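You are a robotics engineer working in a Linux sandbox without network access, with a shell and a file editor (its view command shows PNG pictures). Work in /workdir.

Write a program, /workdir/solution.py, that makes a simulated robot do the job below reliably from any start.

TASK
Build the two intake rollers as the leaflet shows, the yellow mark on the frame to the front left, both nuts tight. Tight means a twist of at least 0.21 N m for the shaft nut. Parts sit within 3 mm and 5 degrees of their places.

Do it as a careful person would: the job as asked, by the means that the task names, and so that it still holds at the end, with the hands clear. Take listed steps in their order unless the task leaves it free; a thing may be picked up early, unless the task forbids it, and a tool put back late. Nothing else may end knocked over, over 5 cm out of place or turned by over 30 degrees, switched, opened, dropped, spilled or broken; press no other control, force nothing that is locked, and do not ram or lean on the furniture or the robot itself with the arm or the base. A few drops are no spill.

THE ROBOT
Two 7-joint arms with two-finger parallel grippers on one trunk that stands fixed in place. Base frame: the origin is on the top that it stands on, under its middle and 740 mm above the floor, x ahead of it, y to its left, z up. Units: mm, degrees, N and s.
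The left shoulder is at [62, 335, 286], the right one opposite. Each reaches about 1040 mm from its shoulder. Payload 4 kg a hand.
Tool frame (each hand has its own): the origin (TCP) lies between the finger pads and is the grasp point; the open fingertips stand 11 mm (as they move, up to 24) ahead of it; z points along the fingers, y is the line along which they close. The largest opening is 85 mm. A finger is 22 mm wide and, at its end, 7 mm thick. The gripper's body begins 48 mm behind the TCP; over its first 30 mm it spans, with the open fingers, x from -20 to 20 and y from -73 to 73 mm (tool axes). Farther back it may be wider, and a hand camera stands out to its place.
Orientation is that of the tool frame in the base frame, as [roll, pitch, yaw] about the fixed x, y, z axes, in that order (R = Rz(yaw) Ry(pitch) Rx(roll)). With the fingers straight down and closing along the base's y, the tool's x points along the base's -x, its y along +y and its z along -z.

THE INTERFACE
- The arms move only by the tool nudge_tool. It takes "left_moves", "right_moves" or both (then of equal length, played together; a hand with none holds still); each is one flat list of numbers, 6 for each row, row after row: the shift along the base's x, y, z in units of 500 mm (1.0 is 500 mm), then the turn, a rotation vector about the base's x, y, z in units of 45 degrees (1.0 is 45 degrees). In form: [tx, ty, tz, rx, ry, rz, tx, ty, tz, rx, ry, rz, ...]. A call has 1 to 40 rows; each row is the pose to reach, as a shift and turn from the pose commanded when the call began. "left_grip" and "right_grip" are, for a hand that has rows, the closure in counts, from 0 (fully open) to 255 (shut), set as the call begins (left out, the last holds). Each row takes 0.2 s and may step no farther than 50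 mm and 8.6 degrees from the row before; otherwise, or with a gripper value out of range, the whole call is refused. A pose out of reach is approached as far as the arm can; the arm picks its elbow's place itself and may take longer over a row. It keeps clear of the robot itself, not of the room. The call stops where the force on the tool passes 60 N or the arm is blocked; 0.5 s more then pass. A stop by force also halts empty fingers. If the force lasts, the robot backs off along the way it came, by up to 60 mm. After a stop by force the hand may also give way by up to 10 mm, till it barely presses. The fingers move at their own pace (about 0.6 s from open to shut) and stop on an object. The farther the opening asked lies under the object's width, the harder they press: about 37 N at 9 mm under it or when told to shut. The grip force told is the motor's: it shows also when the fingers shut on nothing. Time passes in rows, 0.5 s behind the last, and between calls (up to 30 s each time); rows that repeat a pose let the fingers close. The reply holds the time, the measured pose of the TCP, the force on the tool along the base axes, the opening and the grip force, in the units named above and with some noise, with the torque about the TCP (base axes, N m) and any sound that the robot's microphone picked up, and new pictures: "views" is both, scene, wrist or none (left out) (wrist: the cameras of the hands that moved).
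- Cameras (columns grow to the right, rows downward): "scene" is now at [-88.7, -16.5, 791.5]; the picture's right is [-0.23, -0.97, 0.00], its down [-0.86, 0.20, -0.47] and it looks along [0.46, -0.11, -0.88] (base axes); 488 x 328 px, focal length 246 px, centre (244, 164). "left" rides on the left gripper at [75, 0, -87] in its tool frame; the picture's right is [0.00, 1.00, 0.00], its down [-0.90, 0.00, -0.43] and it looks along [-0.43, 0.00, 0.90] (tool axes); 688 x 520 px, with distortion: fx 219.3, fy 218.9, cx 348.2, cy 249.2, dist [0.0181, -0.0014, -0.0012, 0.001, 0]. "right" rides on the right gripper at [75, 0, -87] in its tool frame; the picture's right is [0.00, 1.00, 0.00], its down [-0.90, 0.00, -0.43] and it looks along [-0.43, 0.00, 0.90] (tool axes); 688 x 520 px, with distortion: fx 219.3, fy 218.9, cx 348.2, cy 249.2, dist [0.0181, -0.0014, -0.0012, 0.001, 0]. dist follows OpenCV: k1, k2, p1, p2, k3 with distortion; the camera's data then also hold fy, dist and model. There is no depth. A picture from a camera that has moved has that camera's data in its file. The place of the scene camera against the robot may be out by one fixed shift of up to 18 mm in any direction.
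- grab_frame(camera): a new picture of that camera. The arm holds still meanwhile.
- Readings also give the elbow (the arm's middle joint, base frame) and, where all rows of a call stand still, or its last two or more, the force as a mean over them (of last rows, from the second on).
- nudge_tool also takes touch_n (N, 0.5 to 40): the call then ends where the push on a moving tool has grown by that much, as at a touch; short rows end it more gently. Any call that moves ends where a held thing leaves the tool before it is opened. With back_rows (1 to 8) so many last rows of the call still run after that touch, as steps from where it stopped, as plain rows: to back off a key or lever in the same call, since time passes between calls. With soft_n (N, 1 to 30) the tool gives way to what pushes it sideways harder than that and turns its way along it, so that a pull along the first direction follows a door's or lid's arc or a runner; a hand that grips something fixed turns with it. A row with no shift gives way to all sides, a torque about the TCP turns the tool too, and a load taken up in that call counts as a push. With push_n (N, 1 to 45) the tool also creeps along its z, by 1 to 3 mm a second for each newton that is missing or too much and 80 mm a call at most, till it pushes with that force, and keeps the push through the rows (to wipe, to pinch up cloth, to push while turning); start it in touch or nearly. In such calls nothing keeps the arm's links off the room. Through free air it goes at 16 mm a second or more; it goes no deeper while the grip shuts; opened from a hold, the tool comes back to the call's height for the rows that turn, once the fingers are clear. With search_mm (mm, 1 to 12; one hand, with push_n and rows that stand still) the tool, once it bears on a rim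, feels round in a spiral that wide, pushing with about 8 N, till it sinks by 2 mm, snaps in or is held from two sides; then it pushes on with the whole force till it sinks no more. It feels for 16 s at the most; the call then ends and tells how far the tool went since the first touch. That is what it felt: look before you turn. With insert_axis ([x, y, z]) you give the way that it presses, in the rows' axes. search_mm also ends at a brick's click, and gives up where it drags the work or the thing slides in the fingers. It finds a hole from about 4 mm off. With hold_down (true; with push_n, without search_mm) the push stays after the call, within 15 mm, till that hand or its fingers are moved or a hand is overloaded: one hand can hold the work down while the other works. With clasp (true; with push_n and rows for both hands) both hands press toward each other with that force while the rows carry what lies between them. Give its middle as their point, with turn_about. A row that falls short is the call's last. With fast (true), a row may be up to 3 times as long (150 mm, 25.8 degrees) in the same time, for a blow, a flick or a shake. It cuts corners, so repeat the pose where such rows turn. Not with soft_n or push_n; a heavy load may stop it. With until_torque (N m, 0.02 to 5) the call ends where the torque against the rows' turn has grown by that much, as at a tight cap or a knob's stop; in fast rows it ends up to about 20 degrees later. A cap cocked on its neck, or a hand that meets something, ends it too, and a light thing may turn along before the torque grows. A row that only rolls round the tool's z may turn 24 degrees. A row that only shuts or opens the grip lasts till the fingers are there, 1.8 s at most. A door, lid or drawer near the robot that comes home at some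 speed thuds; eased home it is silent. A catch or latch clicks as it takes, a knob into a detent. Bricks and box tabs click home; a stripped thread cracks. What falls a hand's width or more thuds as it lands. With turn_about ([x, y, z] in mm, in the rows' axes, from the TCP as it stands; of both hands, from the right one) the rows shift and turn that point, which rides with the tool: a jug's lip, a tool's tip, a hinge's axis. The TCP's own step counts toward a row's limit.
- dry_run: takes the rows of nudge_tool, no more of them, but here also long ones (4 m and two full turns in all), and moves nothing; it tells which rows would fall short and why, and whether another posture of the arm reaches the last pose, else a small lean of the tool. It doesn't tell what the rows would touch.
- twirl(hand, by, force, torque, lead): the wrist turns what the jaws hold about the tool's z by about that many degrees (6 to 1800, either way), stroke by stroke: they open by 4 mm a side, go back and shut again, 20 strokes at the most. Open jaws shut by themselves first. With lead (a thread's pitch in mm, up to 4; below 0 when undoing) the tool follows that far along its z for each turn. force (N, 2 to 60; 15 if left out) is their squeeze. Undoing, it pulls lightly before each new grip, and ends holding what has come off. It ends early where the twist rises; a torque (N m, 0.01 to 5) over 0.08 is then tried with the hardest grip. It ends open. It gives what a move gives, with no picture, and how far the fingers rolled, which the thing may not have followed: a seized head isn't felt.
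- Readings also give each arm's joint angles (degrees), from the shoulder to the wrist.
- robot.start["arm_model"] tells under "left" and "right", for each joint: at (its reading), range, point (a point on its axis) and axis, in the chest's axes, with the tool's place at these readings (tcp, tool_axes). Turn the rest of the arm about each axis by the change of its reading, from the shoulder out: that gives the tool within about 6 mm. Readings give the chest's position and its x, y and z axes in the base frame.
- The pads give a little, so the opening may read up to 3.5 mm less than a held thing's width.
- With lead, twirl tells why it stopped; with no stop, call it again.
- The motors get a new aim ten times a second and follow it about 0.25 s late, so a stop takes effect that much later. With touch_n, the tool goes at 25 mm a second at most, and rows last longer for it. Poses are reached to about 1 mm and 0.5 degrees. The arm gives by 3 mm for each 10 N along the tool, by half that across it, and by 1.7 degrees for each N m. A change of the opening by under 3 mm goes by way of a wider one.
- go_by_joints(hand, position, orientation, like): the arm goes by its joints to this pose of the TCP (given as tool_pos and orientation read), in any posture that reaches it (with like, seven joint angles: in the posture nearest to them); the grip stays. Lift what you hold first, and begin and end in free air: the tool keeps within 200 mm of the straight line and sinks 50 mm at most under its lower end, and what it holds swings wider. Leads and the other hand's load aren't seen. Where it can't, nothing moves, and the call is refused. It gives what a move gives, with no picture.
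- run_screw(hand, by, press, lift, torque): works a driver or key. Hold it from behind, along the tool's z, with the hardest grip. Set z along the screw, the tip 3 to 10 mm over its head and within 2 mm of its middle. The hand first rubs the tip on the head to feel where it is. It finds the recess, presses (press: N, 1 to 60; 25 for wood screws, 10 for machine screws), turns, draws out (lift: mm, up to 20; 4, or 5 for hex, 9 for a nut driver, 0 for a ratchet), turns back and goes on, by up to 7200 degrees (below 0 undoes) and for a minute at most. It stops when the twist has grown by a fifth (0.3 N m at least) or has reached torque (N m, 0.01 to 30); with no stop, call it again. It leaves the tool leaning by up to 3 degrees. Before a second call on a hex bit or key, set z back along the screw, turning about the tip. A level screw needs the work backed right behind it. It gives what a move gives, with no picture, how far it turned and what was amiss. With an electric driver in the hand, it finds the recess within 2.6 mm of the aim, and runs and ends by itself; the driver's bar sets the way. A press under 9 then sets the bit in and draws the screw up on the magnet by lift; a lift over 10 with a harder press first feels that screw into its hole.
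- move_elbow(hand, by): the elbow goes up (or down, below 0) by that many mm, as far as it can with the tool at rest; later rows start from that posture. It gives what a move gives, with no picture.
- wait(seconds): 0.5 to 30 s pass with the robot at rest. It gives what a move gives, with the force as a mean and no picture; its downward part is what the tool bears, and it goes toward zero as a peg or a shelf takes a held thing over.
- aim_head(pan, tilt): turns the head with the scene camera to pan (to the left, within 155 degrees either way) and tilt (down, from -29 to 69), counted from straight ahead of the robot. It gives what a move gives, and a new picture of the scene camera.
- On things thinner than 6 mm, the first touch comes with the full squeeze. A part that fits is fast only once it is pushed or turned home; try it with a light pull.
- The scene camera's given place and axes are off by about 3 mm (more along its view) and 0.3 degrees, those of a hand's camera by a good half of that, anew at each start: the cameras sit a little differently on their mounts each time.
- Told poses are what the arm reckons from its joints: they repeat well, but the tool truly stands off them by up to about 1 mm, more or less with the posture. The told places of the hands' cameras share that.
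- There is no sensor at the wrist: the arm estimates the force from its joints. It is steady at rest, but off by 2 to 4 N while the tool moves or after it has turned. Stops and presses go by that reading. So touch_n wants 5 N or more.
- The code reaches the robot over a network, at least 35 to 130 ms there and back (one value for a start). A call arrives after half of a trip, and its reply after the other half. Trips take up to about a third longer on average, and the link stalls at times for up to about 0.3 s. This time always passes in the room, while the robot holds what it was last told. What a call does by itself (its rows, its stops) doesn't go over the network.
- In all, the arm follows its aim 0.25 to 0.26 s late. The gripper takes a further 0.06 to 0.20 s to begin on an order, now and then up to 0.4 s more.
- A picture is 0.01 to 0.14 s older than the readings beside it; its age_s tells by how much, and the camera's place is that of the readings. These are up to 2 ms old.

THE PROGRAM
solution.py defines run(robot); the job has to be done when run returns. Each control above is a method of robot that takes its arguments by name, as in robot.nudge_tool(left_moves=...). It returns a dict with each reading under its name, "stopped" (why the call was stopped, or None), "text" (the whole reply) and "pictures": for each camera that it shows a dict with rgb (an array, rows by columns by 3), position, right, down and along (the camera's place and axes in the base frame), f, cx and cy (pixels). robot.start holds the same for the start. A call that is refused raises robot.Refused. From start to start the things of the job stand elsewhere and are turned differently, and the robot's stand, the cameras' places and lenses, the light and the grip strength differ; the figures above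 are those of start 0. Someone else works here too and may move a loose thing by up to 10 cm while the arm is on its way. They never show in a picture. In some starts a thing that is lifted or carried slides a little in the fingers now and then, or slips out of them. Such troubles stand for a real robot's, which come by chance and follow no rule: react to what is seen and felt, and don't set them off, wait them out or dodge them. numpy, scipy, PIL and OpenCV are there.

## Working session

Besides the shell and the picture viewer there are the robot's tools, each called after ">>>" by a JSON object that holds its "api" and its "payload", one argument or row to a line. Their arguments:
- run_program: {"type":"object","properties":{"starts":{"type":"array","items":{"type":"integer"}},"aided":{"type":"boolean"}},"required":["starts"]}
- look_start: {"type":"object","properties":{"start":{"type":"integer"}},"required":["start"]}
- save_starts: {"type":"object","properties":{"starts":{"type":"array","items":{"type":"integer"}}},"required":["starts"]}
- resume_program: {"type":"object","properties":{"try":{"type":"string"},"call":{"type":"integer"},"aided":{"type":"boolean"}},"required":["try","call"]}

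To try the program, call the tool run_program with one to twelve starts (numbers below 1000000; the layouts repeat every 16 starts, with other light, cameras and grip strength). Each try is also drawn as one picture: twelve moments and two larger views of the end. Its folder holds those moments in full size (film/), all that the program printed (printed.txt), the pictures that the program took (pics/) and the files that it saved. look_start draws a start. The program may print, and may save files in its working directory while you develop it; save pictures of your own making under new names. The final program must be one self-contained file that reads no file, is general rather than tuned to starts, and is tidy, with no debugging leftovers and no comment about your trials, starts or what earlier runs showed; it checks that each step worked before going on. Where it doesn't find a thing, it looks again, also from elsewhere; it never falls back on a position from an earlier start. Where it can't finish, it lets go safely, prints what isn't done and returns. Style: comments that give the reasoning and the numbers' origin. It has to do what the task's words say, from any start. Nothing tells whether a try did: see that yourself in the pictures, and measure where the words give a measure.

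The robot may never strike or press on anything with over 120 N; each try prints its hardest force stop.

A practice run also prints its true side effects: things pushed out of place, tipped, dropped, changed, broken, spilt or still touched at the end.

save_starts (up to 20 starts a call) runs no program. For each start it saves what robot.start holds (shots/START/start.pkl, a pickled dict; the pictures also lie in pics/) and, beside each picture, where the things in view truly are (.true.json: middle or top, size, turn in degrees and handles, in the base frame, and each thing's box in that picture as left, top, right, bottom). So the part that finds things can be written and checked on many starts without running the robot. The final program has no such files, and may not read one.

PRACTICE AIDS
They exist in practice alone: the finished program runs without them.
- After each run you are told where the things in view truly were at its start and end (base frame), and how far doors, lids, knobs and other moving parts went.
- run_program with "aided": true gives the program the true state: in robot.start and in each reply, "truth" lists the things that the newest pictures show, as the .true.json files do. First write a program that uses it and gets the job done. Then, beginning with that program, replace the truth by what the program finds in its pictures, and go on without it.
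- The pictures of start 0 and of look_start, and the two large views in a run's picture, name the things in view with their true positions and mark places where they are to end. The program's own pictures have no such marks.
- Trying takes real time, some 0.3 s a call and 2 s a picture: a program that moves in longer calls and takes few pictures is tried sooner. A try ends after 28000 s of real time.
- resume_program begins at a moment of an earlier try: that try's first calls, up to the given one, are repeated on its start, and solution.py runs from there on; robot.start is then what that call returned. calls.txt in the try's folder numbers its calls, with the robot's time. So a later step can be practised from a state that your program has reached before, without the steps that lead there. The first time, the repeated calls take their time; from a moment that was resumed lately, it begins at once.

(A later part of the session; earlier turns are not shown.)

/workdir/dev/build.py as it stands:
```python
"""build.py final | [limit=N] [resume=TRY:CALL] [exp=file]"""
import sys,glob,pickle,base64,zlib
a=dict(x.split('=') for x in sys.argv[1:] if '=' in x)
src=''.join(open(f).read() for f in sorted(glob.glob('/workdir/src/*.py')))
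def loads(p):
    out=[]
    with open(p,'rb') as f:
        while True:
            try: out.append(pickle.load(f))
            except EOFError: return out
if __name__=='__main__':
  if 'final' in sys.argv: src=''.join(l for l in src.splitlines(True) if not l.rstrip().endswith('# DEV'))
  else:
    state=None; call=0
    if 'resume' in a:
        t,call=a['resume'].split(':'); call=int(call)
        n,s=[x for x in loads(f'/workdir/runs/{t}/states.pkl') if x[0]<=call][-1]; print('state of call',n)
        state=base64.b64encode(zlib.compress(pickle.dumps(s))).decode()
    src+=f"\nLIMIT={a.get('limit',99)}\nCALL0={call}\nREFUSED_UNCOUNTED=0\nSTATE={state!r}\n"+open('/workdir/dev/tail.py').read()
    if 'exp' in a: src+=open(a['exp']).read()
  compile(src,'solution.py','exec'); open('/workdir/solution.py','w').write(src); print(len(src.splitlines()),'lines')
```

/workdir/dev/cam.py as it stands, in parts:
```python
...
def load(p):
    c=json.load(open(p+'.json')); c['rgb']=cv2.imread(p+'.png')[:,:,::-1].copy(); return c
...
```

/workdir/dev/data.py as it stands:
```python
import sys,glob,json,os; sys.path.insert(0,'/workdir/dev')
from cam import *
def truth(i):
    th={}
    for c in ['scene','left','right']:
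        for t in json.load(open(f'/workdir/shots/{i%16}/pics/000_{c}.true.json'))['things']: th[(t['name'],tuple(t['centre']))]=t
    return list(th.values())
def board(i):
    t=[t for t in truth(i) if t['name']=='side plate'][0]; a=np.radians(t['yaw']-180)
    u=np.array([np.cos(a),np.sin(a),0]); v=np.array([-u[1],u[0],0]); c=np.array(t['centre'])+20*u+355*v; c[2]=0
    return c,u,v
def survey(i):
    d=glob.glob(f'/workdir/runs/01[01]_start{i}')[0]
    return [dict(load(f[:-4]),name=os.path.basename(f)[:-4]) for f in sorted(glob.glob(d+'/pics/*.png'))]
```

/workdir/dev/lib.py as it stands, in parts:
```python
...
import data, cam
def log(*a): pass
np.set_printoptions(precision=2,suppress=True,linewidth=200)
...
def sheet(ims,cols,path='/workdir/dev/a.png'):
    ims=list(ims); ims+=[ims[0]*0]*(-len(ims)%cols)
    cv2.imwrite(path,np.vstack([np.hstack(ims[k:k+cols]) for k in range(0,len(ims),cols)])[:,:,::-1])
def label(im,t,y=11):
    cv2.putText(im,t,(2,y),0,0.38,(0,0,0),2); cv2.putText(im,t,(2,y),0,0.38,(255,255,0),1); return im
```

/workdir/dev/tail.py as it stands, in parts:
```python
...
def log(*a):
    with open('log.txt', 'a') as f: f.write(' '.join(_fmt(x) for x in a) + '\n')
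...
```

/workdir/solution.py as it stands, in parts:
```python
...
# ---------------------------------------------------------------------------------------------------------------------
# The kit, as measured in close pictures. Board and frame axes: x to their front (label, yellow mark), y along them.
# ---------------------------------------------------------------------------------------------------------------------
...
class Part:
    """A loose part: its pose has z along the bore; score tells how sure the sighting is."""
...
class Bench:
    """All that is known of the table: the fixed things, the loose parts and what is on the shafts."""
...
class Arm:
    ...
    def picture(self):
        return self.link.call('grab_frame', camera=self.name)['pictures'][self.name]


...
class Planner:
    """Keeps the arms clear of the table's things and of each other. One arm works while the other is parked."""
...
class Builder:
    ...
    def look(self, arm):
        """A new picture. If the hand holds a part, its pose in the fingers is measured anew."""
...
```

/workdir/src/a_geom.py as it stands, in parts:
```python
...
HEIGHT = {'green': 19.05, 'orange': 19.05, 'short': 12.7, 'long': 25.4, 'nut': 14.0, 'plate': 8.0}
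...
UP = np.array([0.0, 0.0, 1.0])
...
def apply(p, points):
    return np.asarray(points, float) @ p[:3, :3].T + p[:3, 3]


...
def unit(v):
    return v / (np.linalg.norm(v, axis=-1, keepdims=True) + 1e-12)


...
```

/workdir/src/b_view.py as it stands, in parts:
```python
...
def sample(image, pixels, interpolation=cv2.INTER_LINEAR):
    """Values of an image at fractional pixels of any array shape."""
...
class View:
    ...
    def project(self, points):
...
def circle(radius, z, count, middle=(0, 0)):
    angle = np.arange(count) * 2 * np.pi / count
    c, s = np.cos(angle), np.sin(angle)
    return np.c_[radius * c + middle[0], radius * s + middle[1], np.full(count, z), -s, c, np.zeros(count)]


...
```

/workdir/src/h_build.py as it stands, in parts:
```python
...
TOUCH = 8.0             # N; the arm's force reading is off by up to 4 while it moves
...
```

```bash
cd /workdir; cat > dev/log.sh <<'E'
#!/bin/bash
sed -e 's/ (left hand)//; s/ (right hand)//; s/: the force on the tool changed by as much.*tool got/ TOUCH/; s/, /,/g; s/  */ /g; s/-0\.0\b/0/g; s/\.0\b//g; s/nudge //; s/ left / L /; s/ right / R /; s/'"'"'//g' /workdir/runs/$1/log.txt
E
dev/log.sh 012_start1; dev/log.sh 012_start0 | tail -22
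```

```text
#1 t1 L 3 [0 0 14.4 0 0 0] -> [435 327.3 370] F [-0.2 1 -0.4] op 85.10
#2 t8 go_by L -> [350.3 430.5 370.1] F [0.7 2.1 1.8] op 85.10 [0.2 0 0.3 -0.1 0.2 0.1 0.1]
#3 t17 go_by R -> [400.3 -130.6 369.6] F [2.4 -1.9 7.1] op 85.10 [2.7 -0.1 3.4 0.1 -0.6 -0.1 0.8]
#4 t18 L 3 [-0.3 -0.3 -49.9 -0.2 -0.2 0.2] -> [349.1 429.9 319.9] F [0.9 1.3 1.1] op 85.10
#5 pic left
#6 pic right
#7 t21 L 7 [220.9 -29.9 0.1 0.2 0.3 -0.4] -> [571.3 399.5 320.5] F [0.8 2.3 1.5] op 85.10
#8 pic left
#9 pic right
#10 t23 L 8 [58.7 -269.5 -0.5 0.1 -0.1 0.1] -> [629.1 130 319.1] F [-0.1 2.1 0.2] op 85.10
#11 pic left
#12 pic right
#13 t26 L 7 [-229.1 0 0.9 -0.1 -0.1 0] -> [399.6 130.4 320.3] F [1 3.2 0] op 85.10
#14 pic left
#15 pic right
== checkpoint 15 (0 0) clock 25.60 real 58
#16 t42 go_by L -> [387.5 772.5 358.9] F [0.9 1.8 -1.4] op 85.10 [1.4 -0.1 2.4 0.2 -1.5 -0.3 1.4]
travel R [575.1 94 52.6] cost 8.00 [0] (1) [23 57 0 41 -38 88 101] [23 67 0 52 -40 72 114]
#17 t46 go_by R -> [575.3 94.4 228] F [1.1 -2.7 1.9] op 85.10 [-1.1 0.1 -3.5 -0.1 2.9 -0.6 -1.1]
#18 t48 R 5 [39.8 -69.7 -115.4 0.1 0 0.1] {right_grip: 146} -> [615.3 23.8 112.6] F [2.8 -3.1 4.2] op 36.40
#19 pic right
#20 t49 R 4 [-40.2 70.2 0 -0.1 -0.2 -0.3] -> [574.4 94.7 112.4] F [1.9 -3.3 3.8] op 36.40
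#21 pic right
board [-1.1 0] 0.86
found ((long [571.1 98.2 24.7] 0.00 59.52 (0.49 0.85)))
travel R [574.3 92.7 52.6] cost 8.00 [0] () [23 57 0 42 -38 88 101] [23 67 0 52 -40 71 114]
#22 t52 R 2 [-0.1 -2 -19.8 0.1 0.4 0.1] {right_grip: 146} -> [574.6 92.3 92.9] F [1.2 -2.1 4.3] op 36.40
#23 t54 R 10 [-0.3 0.4 -40.3 -0.2 -0.3 0.1] {touch_n: 8} -> [574.3 93.3 52.1] F [-0.7 -0.6 -1.8] op 36.40
#24 t56 R 2 [0 0 0 0 0 0] {right_grip: 218} -> [574.3 93.3 52.2] F [-1.2 0 -1.2] op 21.30
#25 t58 R 9 [0 -0.6 175.8 0 0 0.1] -> [573.7 92.5 228.1] F [-0.7 -1.7 -1.7] op 21.30
#26 pic right
held long [-14.6 0.1 28.8] moved [-0.1 0.3 -4.1] [-0.1 0 0.2] 0.97
travel R [500.8 29.6 73.3] cost 0.00 [10] (2) [21 48 0 61 -35 88 118] [21 58 0 69 -37 73 129]
#27 t60 R 4 [-72.9 -62.9 -0.1 0.1 0.1 12.1] -> [501.3 29.3 227.9] F [-0.3 -1.1 -2.4] op 21.30
#28 t61 R 2 [-0.5 0.3 -7.6 -0.2 -0.1 -0.4] -> [501.3 29.6 220.5] F [-0.3 -0.4 -1.6] op 21.30
#29 pic right
held long [-14.5 -0.4 28.9] moved [-0.5 -0.2 0] [0.3 0.3 -0.8] 0.89
frame [0.1 1] -0.37 0.83 108
tip [-0.5 -1.1 0]
#30 t63 R 5 [-0.9 0.2 -19.1 0.1 -0.3 0.4] {touch_n: 8} -> [499.4 29.9 201.5] F [-0.8 0.8 -2.4] op 21.30
above [-0.9 0.1 -0.2]
#31 t65 R 7 [1 -0.1 -17.1 -0.1 0.2 0] {touch_n: 6} -> [500.5 30.4 184] F [-2 -2.9 0.9] op 21.30
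entry [0.1 0.6 -17.7] 139.60 [-2 -2.9 0.9]
#32 t70 R 24 [0 0 -112.6 0 0 0] {touch_n: 10} -> [500.4 29.7 71.9] F [1.2 3.4 1.7] op 21.30
seat [0.1 0 -129.8] -1.51 0.00 [1.2 3.4 1.7]
#33 t72 R 2 [0 0 0 0 0 0] {right_grip: 157} -> [500.5 29.7 72] F [0.5 0.9 0.5] op 32.50
#34 t73 R 3 [0 0 30 0 0 0] -> [501.1 29.9 102.1] F [1.6 3.7 -0.8] op 32.50
#35 t74 R 5 [0 0 125.9 0 0 0] -> [501.1 29.4 228.5] F [1.5 0.6 2.8] op 32.50
== checkpoint 35 (1 0) clock 74.20 real 126
travel R [638.5 21.9 40.6] cost 0.00 [0] (2) [15 56 0 43 -38 85 98] [15 68 0 53 -42 68 112]
#36 t78 R 5 [137.4 -7.5 -0.5 0.2 0.3 -24.4] -> [638.6 22 227] F [1.1 3.5 2.9] op 32.50
#37 t80 R 5 [24.6 -76.2 -126.4 0 -0.1 0.1] {right_grip: 146} -> [662.7 -53.7 100.3] F [3.9 2.1 2.4] op 36.40
#38 pic right
#39 t81 R 3 [-24.2 75.6 0.3 -0.1 -0.1 0.1] -> [638.4 21.6 101] F [2.5 0.9 3.1] op 36.40
#40 pic right
board [-0.1 0] 0.63
found ((short [634.9 26.1 18.4] 0.00 59.96 (0.85 0.93)))
travel R [636.9 20 40.6] cost 0.00 [0] () [15 56 0 44 -38 85 98] [15 67 0 54 -42 68 113]
#41 t82 R 2 [-1.5 -1.6 -20.4 0.1 0 -0.3] {right_grip: 146} -> [637.1 19.4 80.7] F [2.3 2.2 4.6] op 36.40
#42 t85 R 10 [-0.2 0.6 -40.1 0 0.2 0.2] {touch_n: 8} -> [636.9 20.7 40.6] F [1.1 0.6 -1.6] op 36.40
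#43 t87 R 2 [0 0 0 0 0 0] {right_grip: 218} -> [637 20.6 40.6] F [-0.4 0.9 -2.3] op 21.60
#44 t89 R 9 [-0.1 -0.6 187.4 0.1 0.1 -0.2] -> [637.1 19.7 228.5] F [-3.3 -2 -1.7] op 21.60
#45 pic right
held short [-11.4 -0.2 24.7] moved [-0.3 0.2 -4.2] [-0.1 0 0] 0.98
travel R [501.8 140.7 69.3] cost 0.00 [17.3] (2) [30 55 0 44 -37 90 105] [30 65 0 54 -39 74 117]
#46 t91 R 6 [-135.3 121 -0.5 0 -0.3 23.6] -> [501.7 140.8 227.6] F [-1.7 0.8 -3.7] op 21.60
#47 t92 R 3 [0.1 -0.1 -18.8 -0.1 0.2 0.3] -> [501.4 141.3 208.7] F [0.9 0.5 -2.9] op 21.60
#48 pic right
held short [-11.6 -0.5 24.7] moved [-0.1 -0.3 -0.1] [0 0 0] 0.94
frame [0 0.4] 0.76 0.99 37
tip [-1 -1.3 0]
#49 t94 R 5 [-1.1 -1.1 -18.8 0.1 -0.2 1] {touch_n: 8} -> [500.9 139.6 189.6] F [0.2 0.7 0.5] op 21.60
above [0.7 -0.5 -7]
#50 t96 R 7 [-0.6 0.6 -16.7 -0.1 0.2 -0.1] {touch_n: 6} -> [500 140.4 173.5] F [-2.3 -2.9 -0.1] op 21.60
entry [-0.4 0.2 -23.1] 140.57 [-2.3 -2.9 -0.1]
#51 t101 R 22 [0 0 -104.3 0 0 0] {touch_n: 10} -> [499.9 140.2 68.8] F [1.5 1.4 -0.5] op 21.60
seat [-0.5 0 -127.8] 6.87 7.32 [1.5 1.4 -0.5]
#52 t103 R 2 [0 0 0 0 0 0] {right_grip: 156} -> [499.9 140.2 68.8] F [0.5 0.9 1.2] op 33.30
#53 t104 R 3 [0 0 30 0 0 0] -> [500.1 140.2 99.2] F [0.9 1 -0.6] op 33.30
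#54 t105 R 5 [0 0 128.8 0 0 0] -> [500.1 140.2 228.2] F [2.3 0.6 -0.7] op 33.30
== checkpoint 54 (1 1) clock 105.30 real 173
travel R [682.4 -207.7 34] cost 0.00 [0] (2) [-4 47 0 58 -33 77 65] [-4 60 0 68 -38 57 80]
#55 t110 R 12 [182.3 -347.9 -0.2 -12.7 16.3 -73.2] -> [681.9 -207.5 227.2] F [1.4 1.3 3.3] op 33.30
#56 t111 R 5 [-36.9 -70.9 -133.2 -0.3 -0.1 0] {right_grip: 61} -> [645.3 -278.3 93.6] F [1.5 2.4 2.6] op 65.20
#57 pic right
#58 t113 R 3 [37.1 70.6 0.4 0.4 0.2 -0.2] -> [682.7 -207.3 94.9] F [1.3 0.1 2.2] op 65.20
#59 pic right
board [-0.7 -0.7] 0.53
found ((green [678.8 -204.3 16.9] 18.88 30.87 (0.85 0.79)) (long [688.1 -255.2 11] 90.00 17.51 (0.49 0.65)))
travel R [682.2 -207.9 33.7] cost 0.00 [1.6] () [-4 47 0 59 -33 76 65] [-4 60 0 69 -39 57 80]
#60 t115 R 2 [-0.5 -0.6 -21.2 -0.2 -0.5 0.2] {right_grip: 61} -> [681.7 -208.7 72.6] F [1.8 -1.2 4] op 65.20
#61 t117 R 9 [0.5 0.8 -38.9 0 0 0] {touch_n: 8} -> [682.6 -208 34.7] F [0.5 -0.3 -2.2] op 65.20
#62 t118 R 2 [0 0 0 0 0 0] {right_grip: 131} -> [682.7 -208 34.9] F [0.8 0.6 -1.5] op 50.70
#63 t121 R 9 [-0.5 0.1 193.1 0 0 0.1] -> [682.3 -207.7 227.8] F [0.6 0.8 0.3] op 50.70
#64 pic right
held green [-7.9 0.3 18.2] moved [0.2 0.3 -1.2] [-0.2 -0.2 -1.6] 0.81
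travel R [496.9 30.8 83.2] cost 0.00 [1.3] (2) [21 30 0 94 -47 52 98] [21 44 0 101 -64 39 123]
#65 t123 R 9 [-185.4 238.5 0.2 5.3 -18.1 32] -> [496.2 31.3 228.2] F [1.4 0.3 -4.2] op 50.70
#66 t125 R 3 [0.7 -0.5 -23.4 -0.1 0 -0.4] -> [497 30 204.2] F [0.7 2 -1.3] op 50.70
#67 pic right
held green [-8.5 -0.1 18.1] moved [-0.5 -0.6 -0.3] [0.2 0 0] 0.83
frame [-0.3 -1.3] -0.62 0.93 86
tip [-0.9 -0.4 0]
#68 t126 R 5 [-1.4 -0.2 -18.1 -0.2 0 -0.5] {touch_n: 8} -> [496.1 30.3 186.3] F [1.1 -1 -3.2] op 50.70
above [0.5 0.6 -3.3]
#69 t128 R 7 [-0.5 -0.5 -17.2 -0.2 -0.1 0] {touch_n: 6} -> [495.4 29.6 174.6] F [-1.2 0.5 0.2] op 50.70 stopped in row 6 TOUCH
entry [-0.2 -0.3 -15] 145.48 [-1.2 0.5 0.2]
#70 t133 R 20 [0 0 0 0 0 0] {push_n: 5,insert_axis: [0,0,-1]} -> [495.4 29.6 174.4] F [-3.7 0.1 4.5] op 50.70
spiral 1.00 [-0.1 -0.3 -15.2] 145.29 [-3.7 0.1 4.5]
#71 t138 R 20 [0 0 0 0 0 0] {push_n: 5,insert_axis: [0,0,-1]} -> [495.3 29.6 174.5] F [0.1 1 4] op 50.70
spiral 1.80 [-0.2 -0.3 -15.1] 145.39 [0.1 1 4]
#72 t142 R 20 [0 0 0 0 0 0] {push_n: 5,insert_axis: [0,0,-1]} -> [495.3 29.5 174.5] F [0.8 0.1 3.2] op 50.70
spiral 2.50 [-0.2 -0.4 -15.1] 145.39 [0.8 0.1 3.2]
Traceback (most recent call last):
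 File "solution.py",line 1742,in run
 (experiment if experiment in globals() else _run)(robot)
 ~~~~~~~~~~~~~~~~~~~~~~~~~~~~~~~~~~~~~~~~~~~~~~~~~~~^^^^^^^
 File "solution.py",line 1681,in run
 Builder(robot).build()
 ~~~~~~~~~~~~~~~~~~~~^^
 File "solution.py",line 1677,in build
 self.thread_ring(self.fetch(kind,shaft),shaft)
 ~~~~~~~~~~~~~~~~^^^^^^^^^^^^^^^^^^^^^^^^^^^^^^^^
 File "solution.py",line 1663,in thread_ring
 raise Trouble(the ring does not go onto the hexagon)
<run_path>.Trouble: the ring does not go onto the hexagon

== end 72 real 241
#23 t48 L 10 [-0.6 0.4 -40 0.1 -0.1 0] {touch_n: 8} -> [748.8 250 34.3] F [0.2 -0.6 1.3] op 36.40
#24 t49 L 2 [0 0 0 0 0 0] {left_grip: 218} -> [748.8 249.5 33.8] F [-0.1 -0.7 0.9] op 12.40
Traceback (most recent call last):
 File "solution.py",line 1742,in run
 (experiment if experiment in globals() else _run)(robot)
 ~~~~~~~~~~~~~~~~~~~~~~~~~~~~~~~~~~~~~~~~~~~~~~~~~~~^^^^^^^
 File "solution.py",line 1681,in run
 Builder(robot).build()
 ~~~~~~~~~~~~~~~~~~~~^^
 File "solution.py",line 1677,in build
 self.thread_ring(self.fetch(kind,shaft),shaft)
 ~~~~~~~~~~^^^^^^^^^^^^^
 File "solution.py",line 1574,in fetch
 arm = self.pick(kind,onward)
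 File "solution.py",line 1509,in pick
 self.take(plan)
 ~~~~~~~~~^^^^^^
 File "solution.py",line 1523,in take
 raise Trouble(the fingers did not close on the part)
<run_path>.Trouble: the fingers did not close on the part

== end 24 real 81
```

```bash
cd /workdir && cat dev/mont.py; python3 dev/mont.py dev/a.png 2 3 228,140,468,330 runs/012_start1/pics/029_right.png runs/012_start1/pics/048_right.png runs/012_start1/pics/067_right.png runs/012_start3/pics/067_*.png
```

```text
import sys, cv2, numpy as np
# usage: mont.py out cols scale x0,y0,x1,y1 files...
out,cols,sc,crop=sys.argv[1],int(sys.argv[2]),float(sys.argv[3]),sys.argv[4]
ims=[]
for f in sys.argv[5:]:
    c=crop
    if ':' in f: f,c=f.split(':')
    im=cv2.imread(f)
    if c!='-':
        x0,y0,x1,y1=map(int,c.split(',')); im=im[y0:y1,x0:x1]
    im=cv2.resize(im,None,fx=sc,fy=sc,interpolation=cv2.INTER_CUBIC if sc>1 else cv2.INTER_AREA)
    cv2.putText(im,f.split('/')[-1][:-4],(3,12),0,0.4,(0,255,255),1)
    ims.append(im)
H=max(i.shape[0] for i in ims); W=max(i.shape[1] for i in ims)
rows=-(-len(ims)//cols); M=np.zeros((rows*H,cols*W,3),np.uint8)
for k,i in enumerate(ims): M[k//cols*H:k//cols*H+i.shape[0],k%cols*W:k%cols*W+i.shape[1]]=i
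cv2.imwrite(out,M)[ WARN:0@0.009] global loadsave.cpp:275 findDecoder imread_('runs/012_start1/pics/029_right.png'): can't open/read file: check file path/integrity
Traceback (most recent call last):
  File "/workdir/dev/mont.py", line 10, in <module>
    x0,y0,x1,y1=map(int,c.split(',')); im=im[y0:y1,x0:x1]
                                          ~~^^^^^^^^^^^^^
TypeError: 'NoneType' object is not subscriptable
```

View /workdir/dev/a.png

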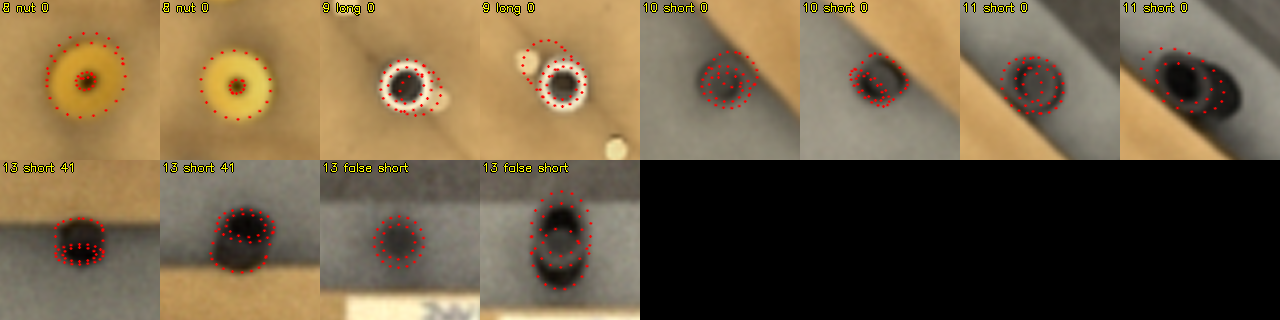

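```bash
cd /workdir && ls runs/012_start1 runs/012_start1/pics | grep -v json | tr '\n' ' '; python3 dev/mont.py dev/a.png 2 3 228,150,468,340 runs/012_start1/pics/030_right.png runs/012_start1/pics/049_right.png runs/012_start1/pics/068_right.png runs/012_start3/pics/068_*.png
```

```text
runs/012_start1: calls.txt film film.png log.txt pics printed.txt replies.pkl solution.py states.pkl  runs/012_start1/pics: 000_left.png 000_right.png 000_scene.png 007_left.png 008_right.png 010_left.png 011_right.png 014_left.png 015_right.png 017_left.png 018_right.png 024_right.png 026_right.png 032_right.png 036_right.png 047_right.png 049_right.png 055_right.png 059_right.png 071_right.png 073_right.png 079_right.png 083_right.png [ WARN:0@0.006] global loadsave.cpp:275 findDecoder imread_('runs/012_start1/pics/030_right.png'): can't open/read file: check file path/integrity
Traceback (most recent call last):
  File "/workdir/dev/mont.py", line 10, in <module>
    x0,y0,x1,y1=map(int,c.split(',')); im=im[y0:y1,x0:x1]
                                          ~~^^^^^^^^^^^^^
TypeError: 'NoneType' object is not subscriptable
```

View /workdir/dev/a.png

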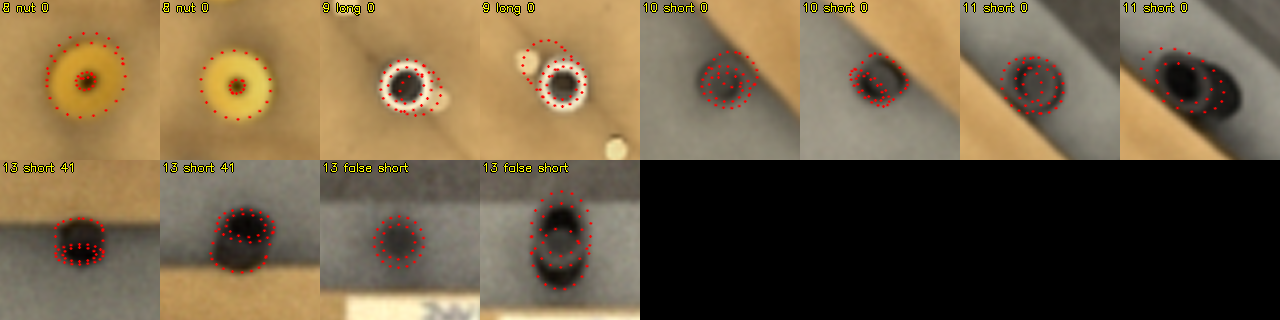

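```bash
cd /workdir && tail -3 runs/012_start1/calls.txt; cat > dev/rp.py <<'E'
"""recorded runs: R=Run('012_start1'); R.view(call); R.builder(call)"""
from lib import *
import lib
from build import loads
class Run:
    def __init__(s,name):
        s.name=name; s.dir=f'/workdir/runs/{name}'; rs=loads(s.dir+'/replies.pkl')
        s.c0=int([l for l in open(s.dir+'/solution.py') if l.startswith('CALL0=')][0][6:])
        s.calls={s.c0+i:r for i,r in enumerate(rs)}
        n=sum(r[0]=='grab_frame' for r in rs)
        files=sorted(glob.glob(s.dir+'/pics/*.png'),key=lambda f:int(os.path.basename(f).split('_')[0]))[-n:]
        s.files=dict(zip([c for c,r in s.calls.items() if r[0]=='grab_frame'],files))
        s.states=loads(s.dir+'/states.pkl') if os.path.exists(s.dir+'/states.pkl') else []
    def pic(s,c): return cam.load(s.files[c][:-4])
    def reply(s,c):
        r=s.calls[c][2]
        if isinstance(r,str): return r
        r=dict(r)
        if c in s.files: r['pictures']={s.calls[c][1]['camera']:s.pic(c)}
        return r
    def readings(s,c):
        out={}
        for i in range(s.c0,c+1):
            if not isinstance(s.calls[i][2],str): out.update(s.calls[i][2])
        return out
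    def builder(s,c):
        """builder with the last saved state and a robot that replays from call c+1 on"""
        class Robot:
            class Refused(Exception): pass
            start=s.readings(c); n=c
            def __getattr__(r,name):
                def f(**k):
                    r.n+=1
                    if r.n not in s.calls or s.calls[r.n][0]!=name: raise SystemExit(f'replay diverged at {r.n}')
                    x=s.reply(r.n)
                    if isinstance(x,str): raise r.Refused(x)
                    return x
                return f
        b=Builder(Robot()); st=[x[1] for x in s.states if x[0]<=c]
        if st:
            st=pickle.loads(pickle.dumps(st[-1]))
            def un(d):
                if d is None: return None
                p=Part(d['kind'],d['pose']); vars(p).update(d); return p
            b.bench=Bench(None,None,None); vars(b.bench).update(st['bench']); b.bench.parts=[un(p) for p in st['parts']]; b.planner=Planner(b.bench,b.arms)
            for a,(o,g,l) in zip(b.arms,st['arms']): a.offset,a.gain,a.load=o,g,un(l)
        return b
    def view(s,c):
        b=s.builder(c-1); arm=b.arms[s.calls[c][1]['camera']=='right']; arm.load=None
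        v=b.look(arm); v.tool=arm.tool; v.b=b; v.arm=arm; return v
if __name__=='__main__':   # rp.py cols scale crop TRY:call,call ...
    ims=[]
    for a in sys.argv[4:]:
        t,cs=a.split(':'); R=Run(t)
        for c in eval('['+cs+']'):
            im=R.pic(c)['rgb']
            if sys.argv[3]!='-': x0,y0,x1,y1=map(int,sys.argv[3].split(',')); im=im[y0:y1,x0:x1]
            sc=float(sys.argv[2]); ims.append(label(cv2.resize(im,None,fx=sc,fy=sc,interpolation=cv2.INTER_CUBIC if sc>1 else cv2.INTER_AREA),f'{t} #{c}'))
    sheet(ims,int(sys.argv[1]))
E
sed -i 's/^def log(\*a): pass/def log(*a): pass\ndef checkpoint(b): pass/' dev/lib.py
cd dev; python3 rp.py 2 3 228,170,468,340 012_start1:29,48,67 012_start3:67
```

```text
70 132.9 s nudge_tool
71 137.5 s nudge_tool
72 142.1 s nudge_tool
```

View /workdir/dev/a.png

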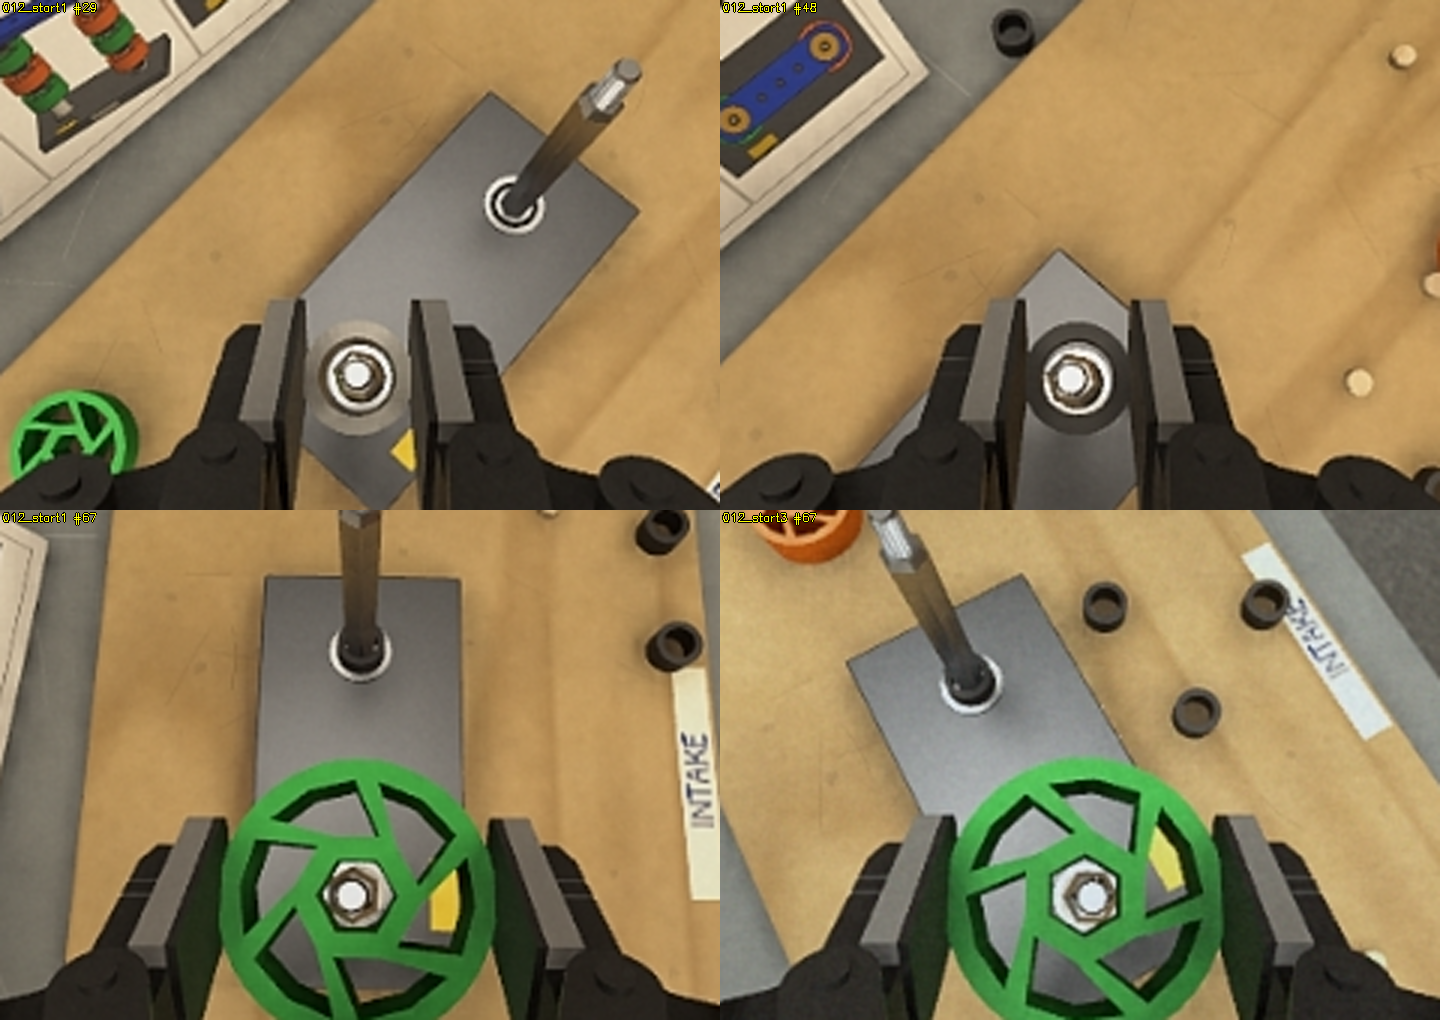

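```bash
cd /workdir && for i in 0 2 3; do echo start $i; dev/log.sh 012_start$i | grep -E "^(held|frame|tip|above|entry|seat|found|board|spiral|==|travel)|go_by"; done
```

```text
start 0
#2 t8 go_by L -> [349.4 430.3 370.1] F [4 -2.3 -3.9] op 85.20 [1.5 -0.3 1.6 0.3 0.2 -0.2 0]
#3 t15 go_by R -> [399.9 -130 370.1] F [2.7 3.1 -4.5] op 85.20 [4.6 -0.2 5.2 0.1 -0.5 -0.1 0.5]
== checkpoint 15 (0 0) clock 22.80 real 49
#16 t37 go_by R -> [423.1 -742.3 357.8] F [2.6 2.5 -4.2] op 85.20 [0.1 0.1 0.4 -0.2 -0.3 0.3 0.5]
travel L [747.3 251.4 34.1] cost 0.00 [0] (1) [22 52 0 50 39 75 -92] [22 66 0 60 46 59 -108]
#17 t41 go_by L -> [747.3 251.5 227.6] F [4.7 -0.4 -1.8] op 85.20 [-0.1 0 0.1 0.1 0.1 -0.2 -0.1]
board [1.6 -2.4] 0.69
found ((long [752.1 255.1 12.7] 0.00 59.66 (0.51 0.82)))
travel L [748.9 249.5 34.1] cost 0.00 [0] () [22 53 0 50 39 76 -92] [22 66 0 59 45 59 -108]
== end 24 real 81
start 2
#2 t11 go_by L -> [350.5 429.8 370.7] F [2.3 -1.8 0.7] op 85.20 [4.7 -0.3 4.1 0.2 0.7 -0.1 -0.7]
#3 t21 go_by R -> [399.8 -130 370.5] F [-0.8 3.6 5.5] op 85.20 [0.7 0 1 -0.1 -0.3 0.1 0.7]
== checkpoint 15 (0 0) clock 29.00 real 56
#16 t44 go_by L -> [388.6 771.9 359.3] F [1.3 -2.6 0.2] op 85.20 [1.5 0 2.3 -0.1 -1.3 0.1 1.2]
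travel R [323.5 431.7 34.1] cost 0.00 [0] (1 1) [61 57 0 41 -32 58 58] [61 69 0 51 -44 41 76]
#17 t47 go_by R -> [574 -34.5 317.4] F [0.1 3.9 2.9] op 85.20 [-1 -0.1 -1.4 0 0.9 0 -0.5]
#18 t50 go_by R -> [323.6 431.9 227.9] F [0.1 2.7 1.2] op 85.20 [-1.1 0 -2.9 0.1 2.6 -0.6 -1]
board [1.3 1.7] 0.78
found ((long [323.3 437.2 12.7] 0.00 0.11 (0.50 0.92)))
travel R [325.3 431.1 34.1] cost 0.00 [0] () [61 57 0 41 -32 59 58] [61 69 0 51 -44 41 77]
held long [-10 -0.1 23.2] moved [-0.1 0.1 -3.3] [-0.3 -0.1 0] 0.87
travel R [496.5 27 69.2] cost 0.00 [17.1] (1) [19 37 0 83 -43 67 108] [19 51 0 90 -52 52 126]
#28 t67 go_by R -> [496.7 26.7 228.2] F [-0.2 -0.5 0.4] op 21.60 [0.9 0 1.6 -0.2 -0.7 0.8 0.5]
held long [-10 -0.2 23.2] moved [-0.1 -0.1 0] [-0.2 -0.1 0.3] 0.95
frame [2 1.9] -0.80 0.81 97
tip [-0.5 -0.9 0]
above [-0.5 0 -0.6]
entry [0.4 0 -17.7] 139.57 [-0.8 -0.1 -1.1]
seat [0 0.3 -124.4] 3.93 3.16 [2.7 1.7 1]
== checkpoint 36 (1 0) clock 81.10 real 124
#37 t87 go_by R -> [554.8 -647.4 426.5] F [1 4.4 2.7] op 33.20 [0.7 0 1.3 0 -0.5 0.5 0.5]
travel L [546.9 232.4 40.6] cost 0.00 [0] (1 1) [-11 31 0 93 138 -67 -64] [-11 50 0 101 125 -49 -41]
#38 t92 go_by L -> [721.1 673.8 448] F [0.2 -2.1 -0.1] op 85.20 [1.3 -0.1 1.9 0.2 -0.4 -0.6 0]
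#39 t95 go_by L -> [546.5 232.6 228.5] F [1.7 -2.3 0.7] op 85.20 [0.9 -0.2 1.7 0.1 -0.7 -0.6 0.6]
board [-1.7 0] 0.58
found ((short [548.4 228.1 18.4] 0.00 59.41 (0.91 0.93)))
travel L [547.7 234.5 40.6] cost 0.00 [0] () [-11 31 0 93 138 -67 -64] [-11 50 0 100 126 -49 -41]
== end 46 real 148
start 3
#2 t11 go_by L -> [349.9 430 370.5] F [3.1 1.7 -1.2] op 85.20 [1.2 -0.1 1.5 0.1 -0.1 0 0.2]
#3 t20 go_by R -> [400.1 -129.7 370.4] F [4.1 4.2 2.7] op 85.20 [3.8 0.1 4.3 -0.3 -0.4 0.4 0.5]
== checkpoint 15 (0 0) clock 28.60 real 59
#16 t43 go_by R -> [422.5 -743.3 357.6] F [4 4.6 3] op 85.20 [-0.4 0.1 -0.1 -0.2 -0.2 0.2 0.6]
travel L [671.9 -63 34.1] cost 0.00 [0] (1) [47 53 0 50 39 69 -83] [47 66 0 59 47 52 -100]
#17 t46 go_by L -> [671.8 -63.3 227.6] F [2.9 2 -1.5] op 85.20 [0.9 0.1 2.9 -0.2 -2.5 -0.5 1.4]
board [0.3 0] 0.88
found ((long [678.3 -60.2 12.7] 0.00 0.08 (0.35 0.80)))
travel L [672.5 -62.8 34.1] cost 0.00 [0] () [47 53 0 49 39 69 -83] [47 66 0 59 47 52 -100]
held long [-10.5 0.1 24.4] moved [0.3 0.1 -3.6] [-0.1 0.1 0] 0.94
travel L [489.5 29 69.2] cost 0.00 [17.2] (2) [56 38 0 80 38 76 -118] [56 51 0 87 44 61 -133]
held long [-10.2 0.1 24.3] moved [0.1 0.1 0.3] [0.1 -0.1 0.1] 0.91
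frame [0.3 1.4] -0.71 0.79 107
tip [1 -0.8 0]
above [0.6 0.8 -0.4]
entry [-0.4 -0.2 -17.3] 140.01 [1.7 1.2 0.9]
seat [-0.3 -0.2 -126.3] 2.01 2.11 [0.4 -2.1 -1.1]
== checkpoint 35 (1 0) clock 73.30 real 121
travel L [542.6 -171.9 40.6] cost 0.00 [0] (2) [61 49 0 58 40 67 -88] [61 62 0 67 50 51 -106]
board [-1.4 -1.2] 0.74
found ((short [549.1 -170 18.3] 0.00 0.61 (0.92 0.95)))
travel L [542.8 -171.4 40.6] cost 0.00 [0] () [61 49 0 58 40 66 -88] [61 62 0 67 50 51 -106]
held short [-11 0 25.4] moved [0.6 0.1 -4.1] [0 0 0] 0.96
travel L [491.5 139.5 69.3] cost 0.00 [17.2] (2) [47 32 0 91 38 73 -122] [47 47 0 99 46 56 -139]
held short [-11 0.2 25.8] moved [0.2 0.1 -0.3] [0 0 0] 0.88
frame [-0.8 0.1] 0.60 0.98 32
tip [1 -0.8 0]
above [-0.4 0 -6.2]
entry [-0.4 0.4 -24.1] 139.54 [-2.3 0 2]
seat [0.2 0.1 -127.8] 6.84 6.81 [1.8 2.9 -2.4]
== checkpoint 54 (1 1) clock 105.00 real 168
travel L [415.8 -79.1 38.5] cost 0.00 [4.5] (2) [67 46 0 64 34 89 -122] [67 60 0 72 36 70 -135]
board [2.8 0] 0.90
found ((green [419.6 -75.5 21.5] 0.00 48.46 (0.76 0.75)))
travel L [416.7 -78.8 38.5] cost 0.00 [3.9] () [67 46 0 64 34 89 -122] [67 60 0 72 36 70 -135]
held green [-8.3 0 18.4] moved [0.2 0.2 -2.5] [-0.1 0.1 -1.6] 0.83
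travel L [491.2 31.4 83.5] cost 0.00 [0.3] (2) [54 43 0 70 34 86 -123] [54 54 0 77 36 71 -134]
held green [-7.9 0.1 18.5] moved [0.2 0.3 0.2] [0 0 0] 0.84
frame [1.8 0.1] 0.12 0.95 78
tip [-0.6 -0.8 0]
above [0 0.6 -4.2]
entry [-0.3 -0.1 -15.4] 145.10 [-1.9 -1 1.2]
spiral 1.00 [-0.3 -0.1 -15.5] 145.01 [-0.8 0.4 4.7]
spiral 1.80 [-0.3 -0.2 -15.6] 144.91 [0 0.3 4.8]
spiral 2.50 [-0.3 -0.2 -15.5] 145.01 [-0.2 -0.3 3.8]
== end 72 real 236
```

```bash
cd /workdir/dev && cat > t7.py <<'E'
from rp import *
ims=[]
for name,c0,c,kind,dz,loc in (('012_start1',54,67,'green',1.4,(-8.5,-.1,18.1)),('012_start3',54,67,'green',2.3,(-7.9,.1,18.5)),('012_start1',35,45,'short',4.2,(-11.4,-.2,24.7)),('012_start3',35,45,'short',4.1,(-11,0,25.4)),('012_start1',15,26,'long',4.1,(-14.6,.1,28.8)),('012_start3',15,26,'long',3.6,(-10.5,.1,24.4))):
    R=Run(name); v=R.view(c)
    p=apply(v.tool,loc); d=unit(v.position-p); p=p+d*dz+UP*HEIGHT[kind]/2
    h=28 if kind=='green' else 14
    s=np.linspace(-h,h,560); P=p+s[None,:,None]*np.array([1,0,0])-s[:,None,None]*np.array([0,1,0])
    im=np.clip(sample(v.rgb,v.project(P),cv2.INTER_CUBIC)*(2 if kind=='short' else 1),0,255).astype(np.uint8)
    for r in ((25.4,21.7,7.5) if kind=='green' else (11,7.65)):
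        for a in range(0,360,10): cv2.circle(im,(int(280+r*280/h*np.cos(np.radians(a))),int(280+r*280/h*np.sin(np.radians(a)))),1,(255,0,0),-1)
    ims.append(im)
sheet([ims[i] for i in (0,2,4,1,3,5)],3)
E
python3 t7.py
```

```text
(no output)
```

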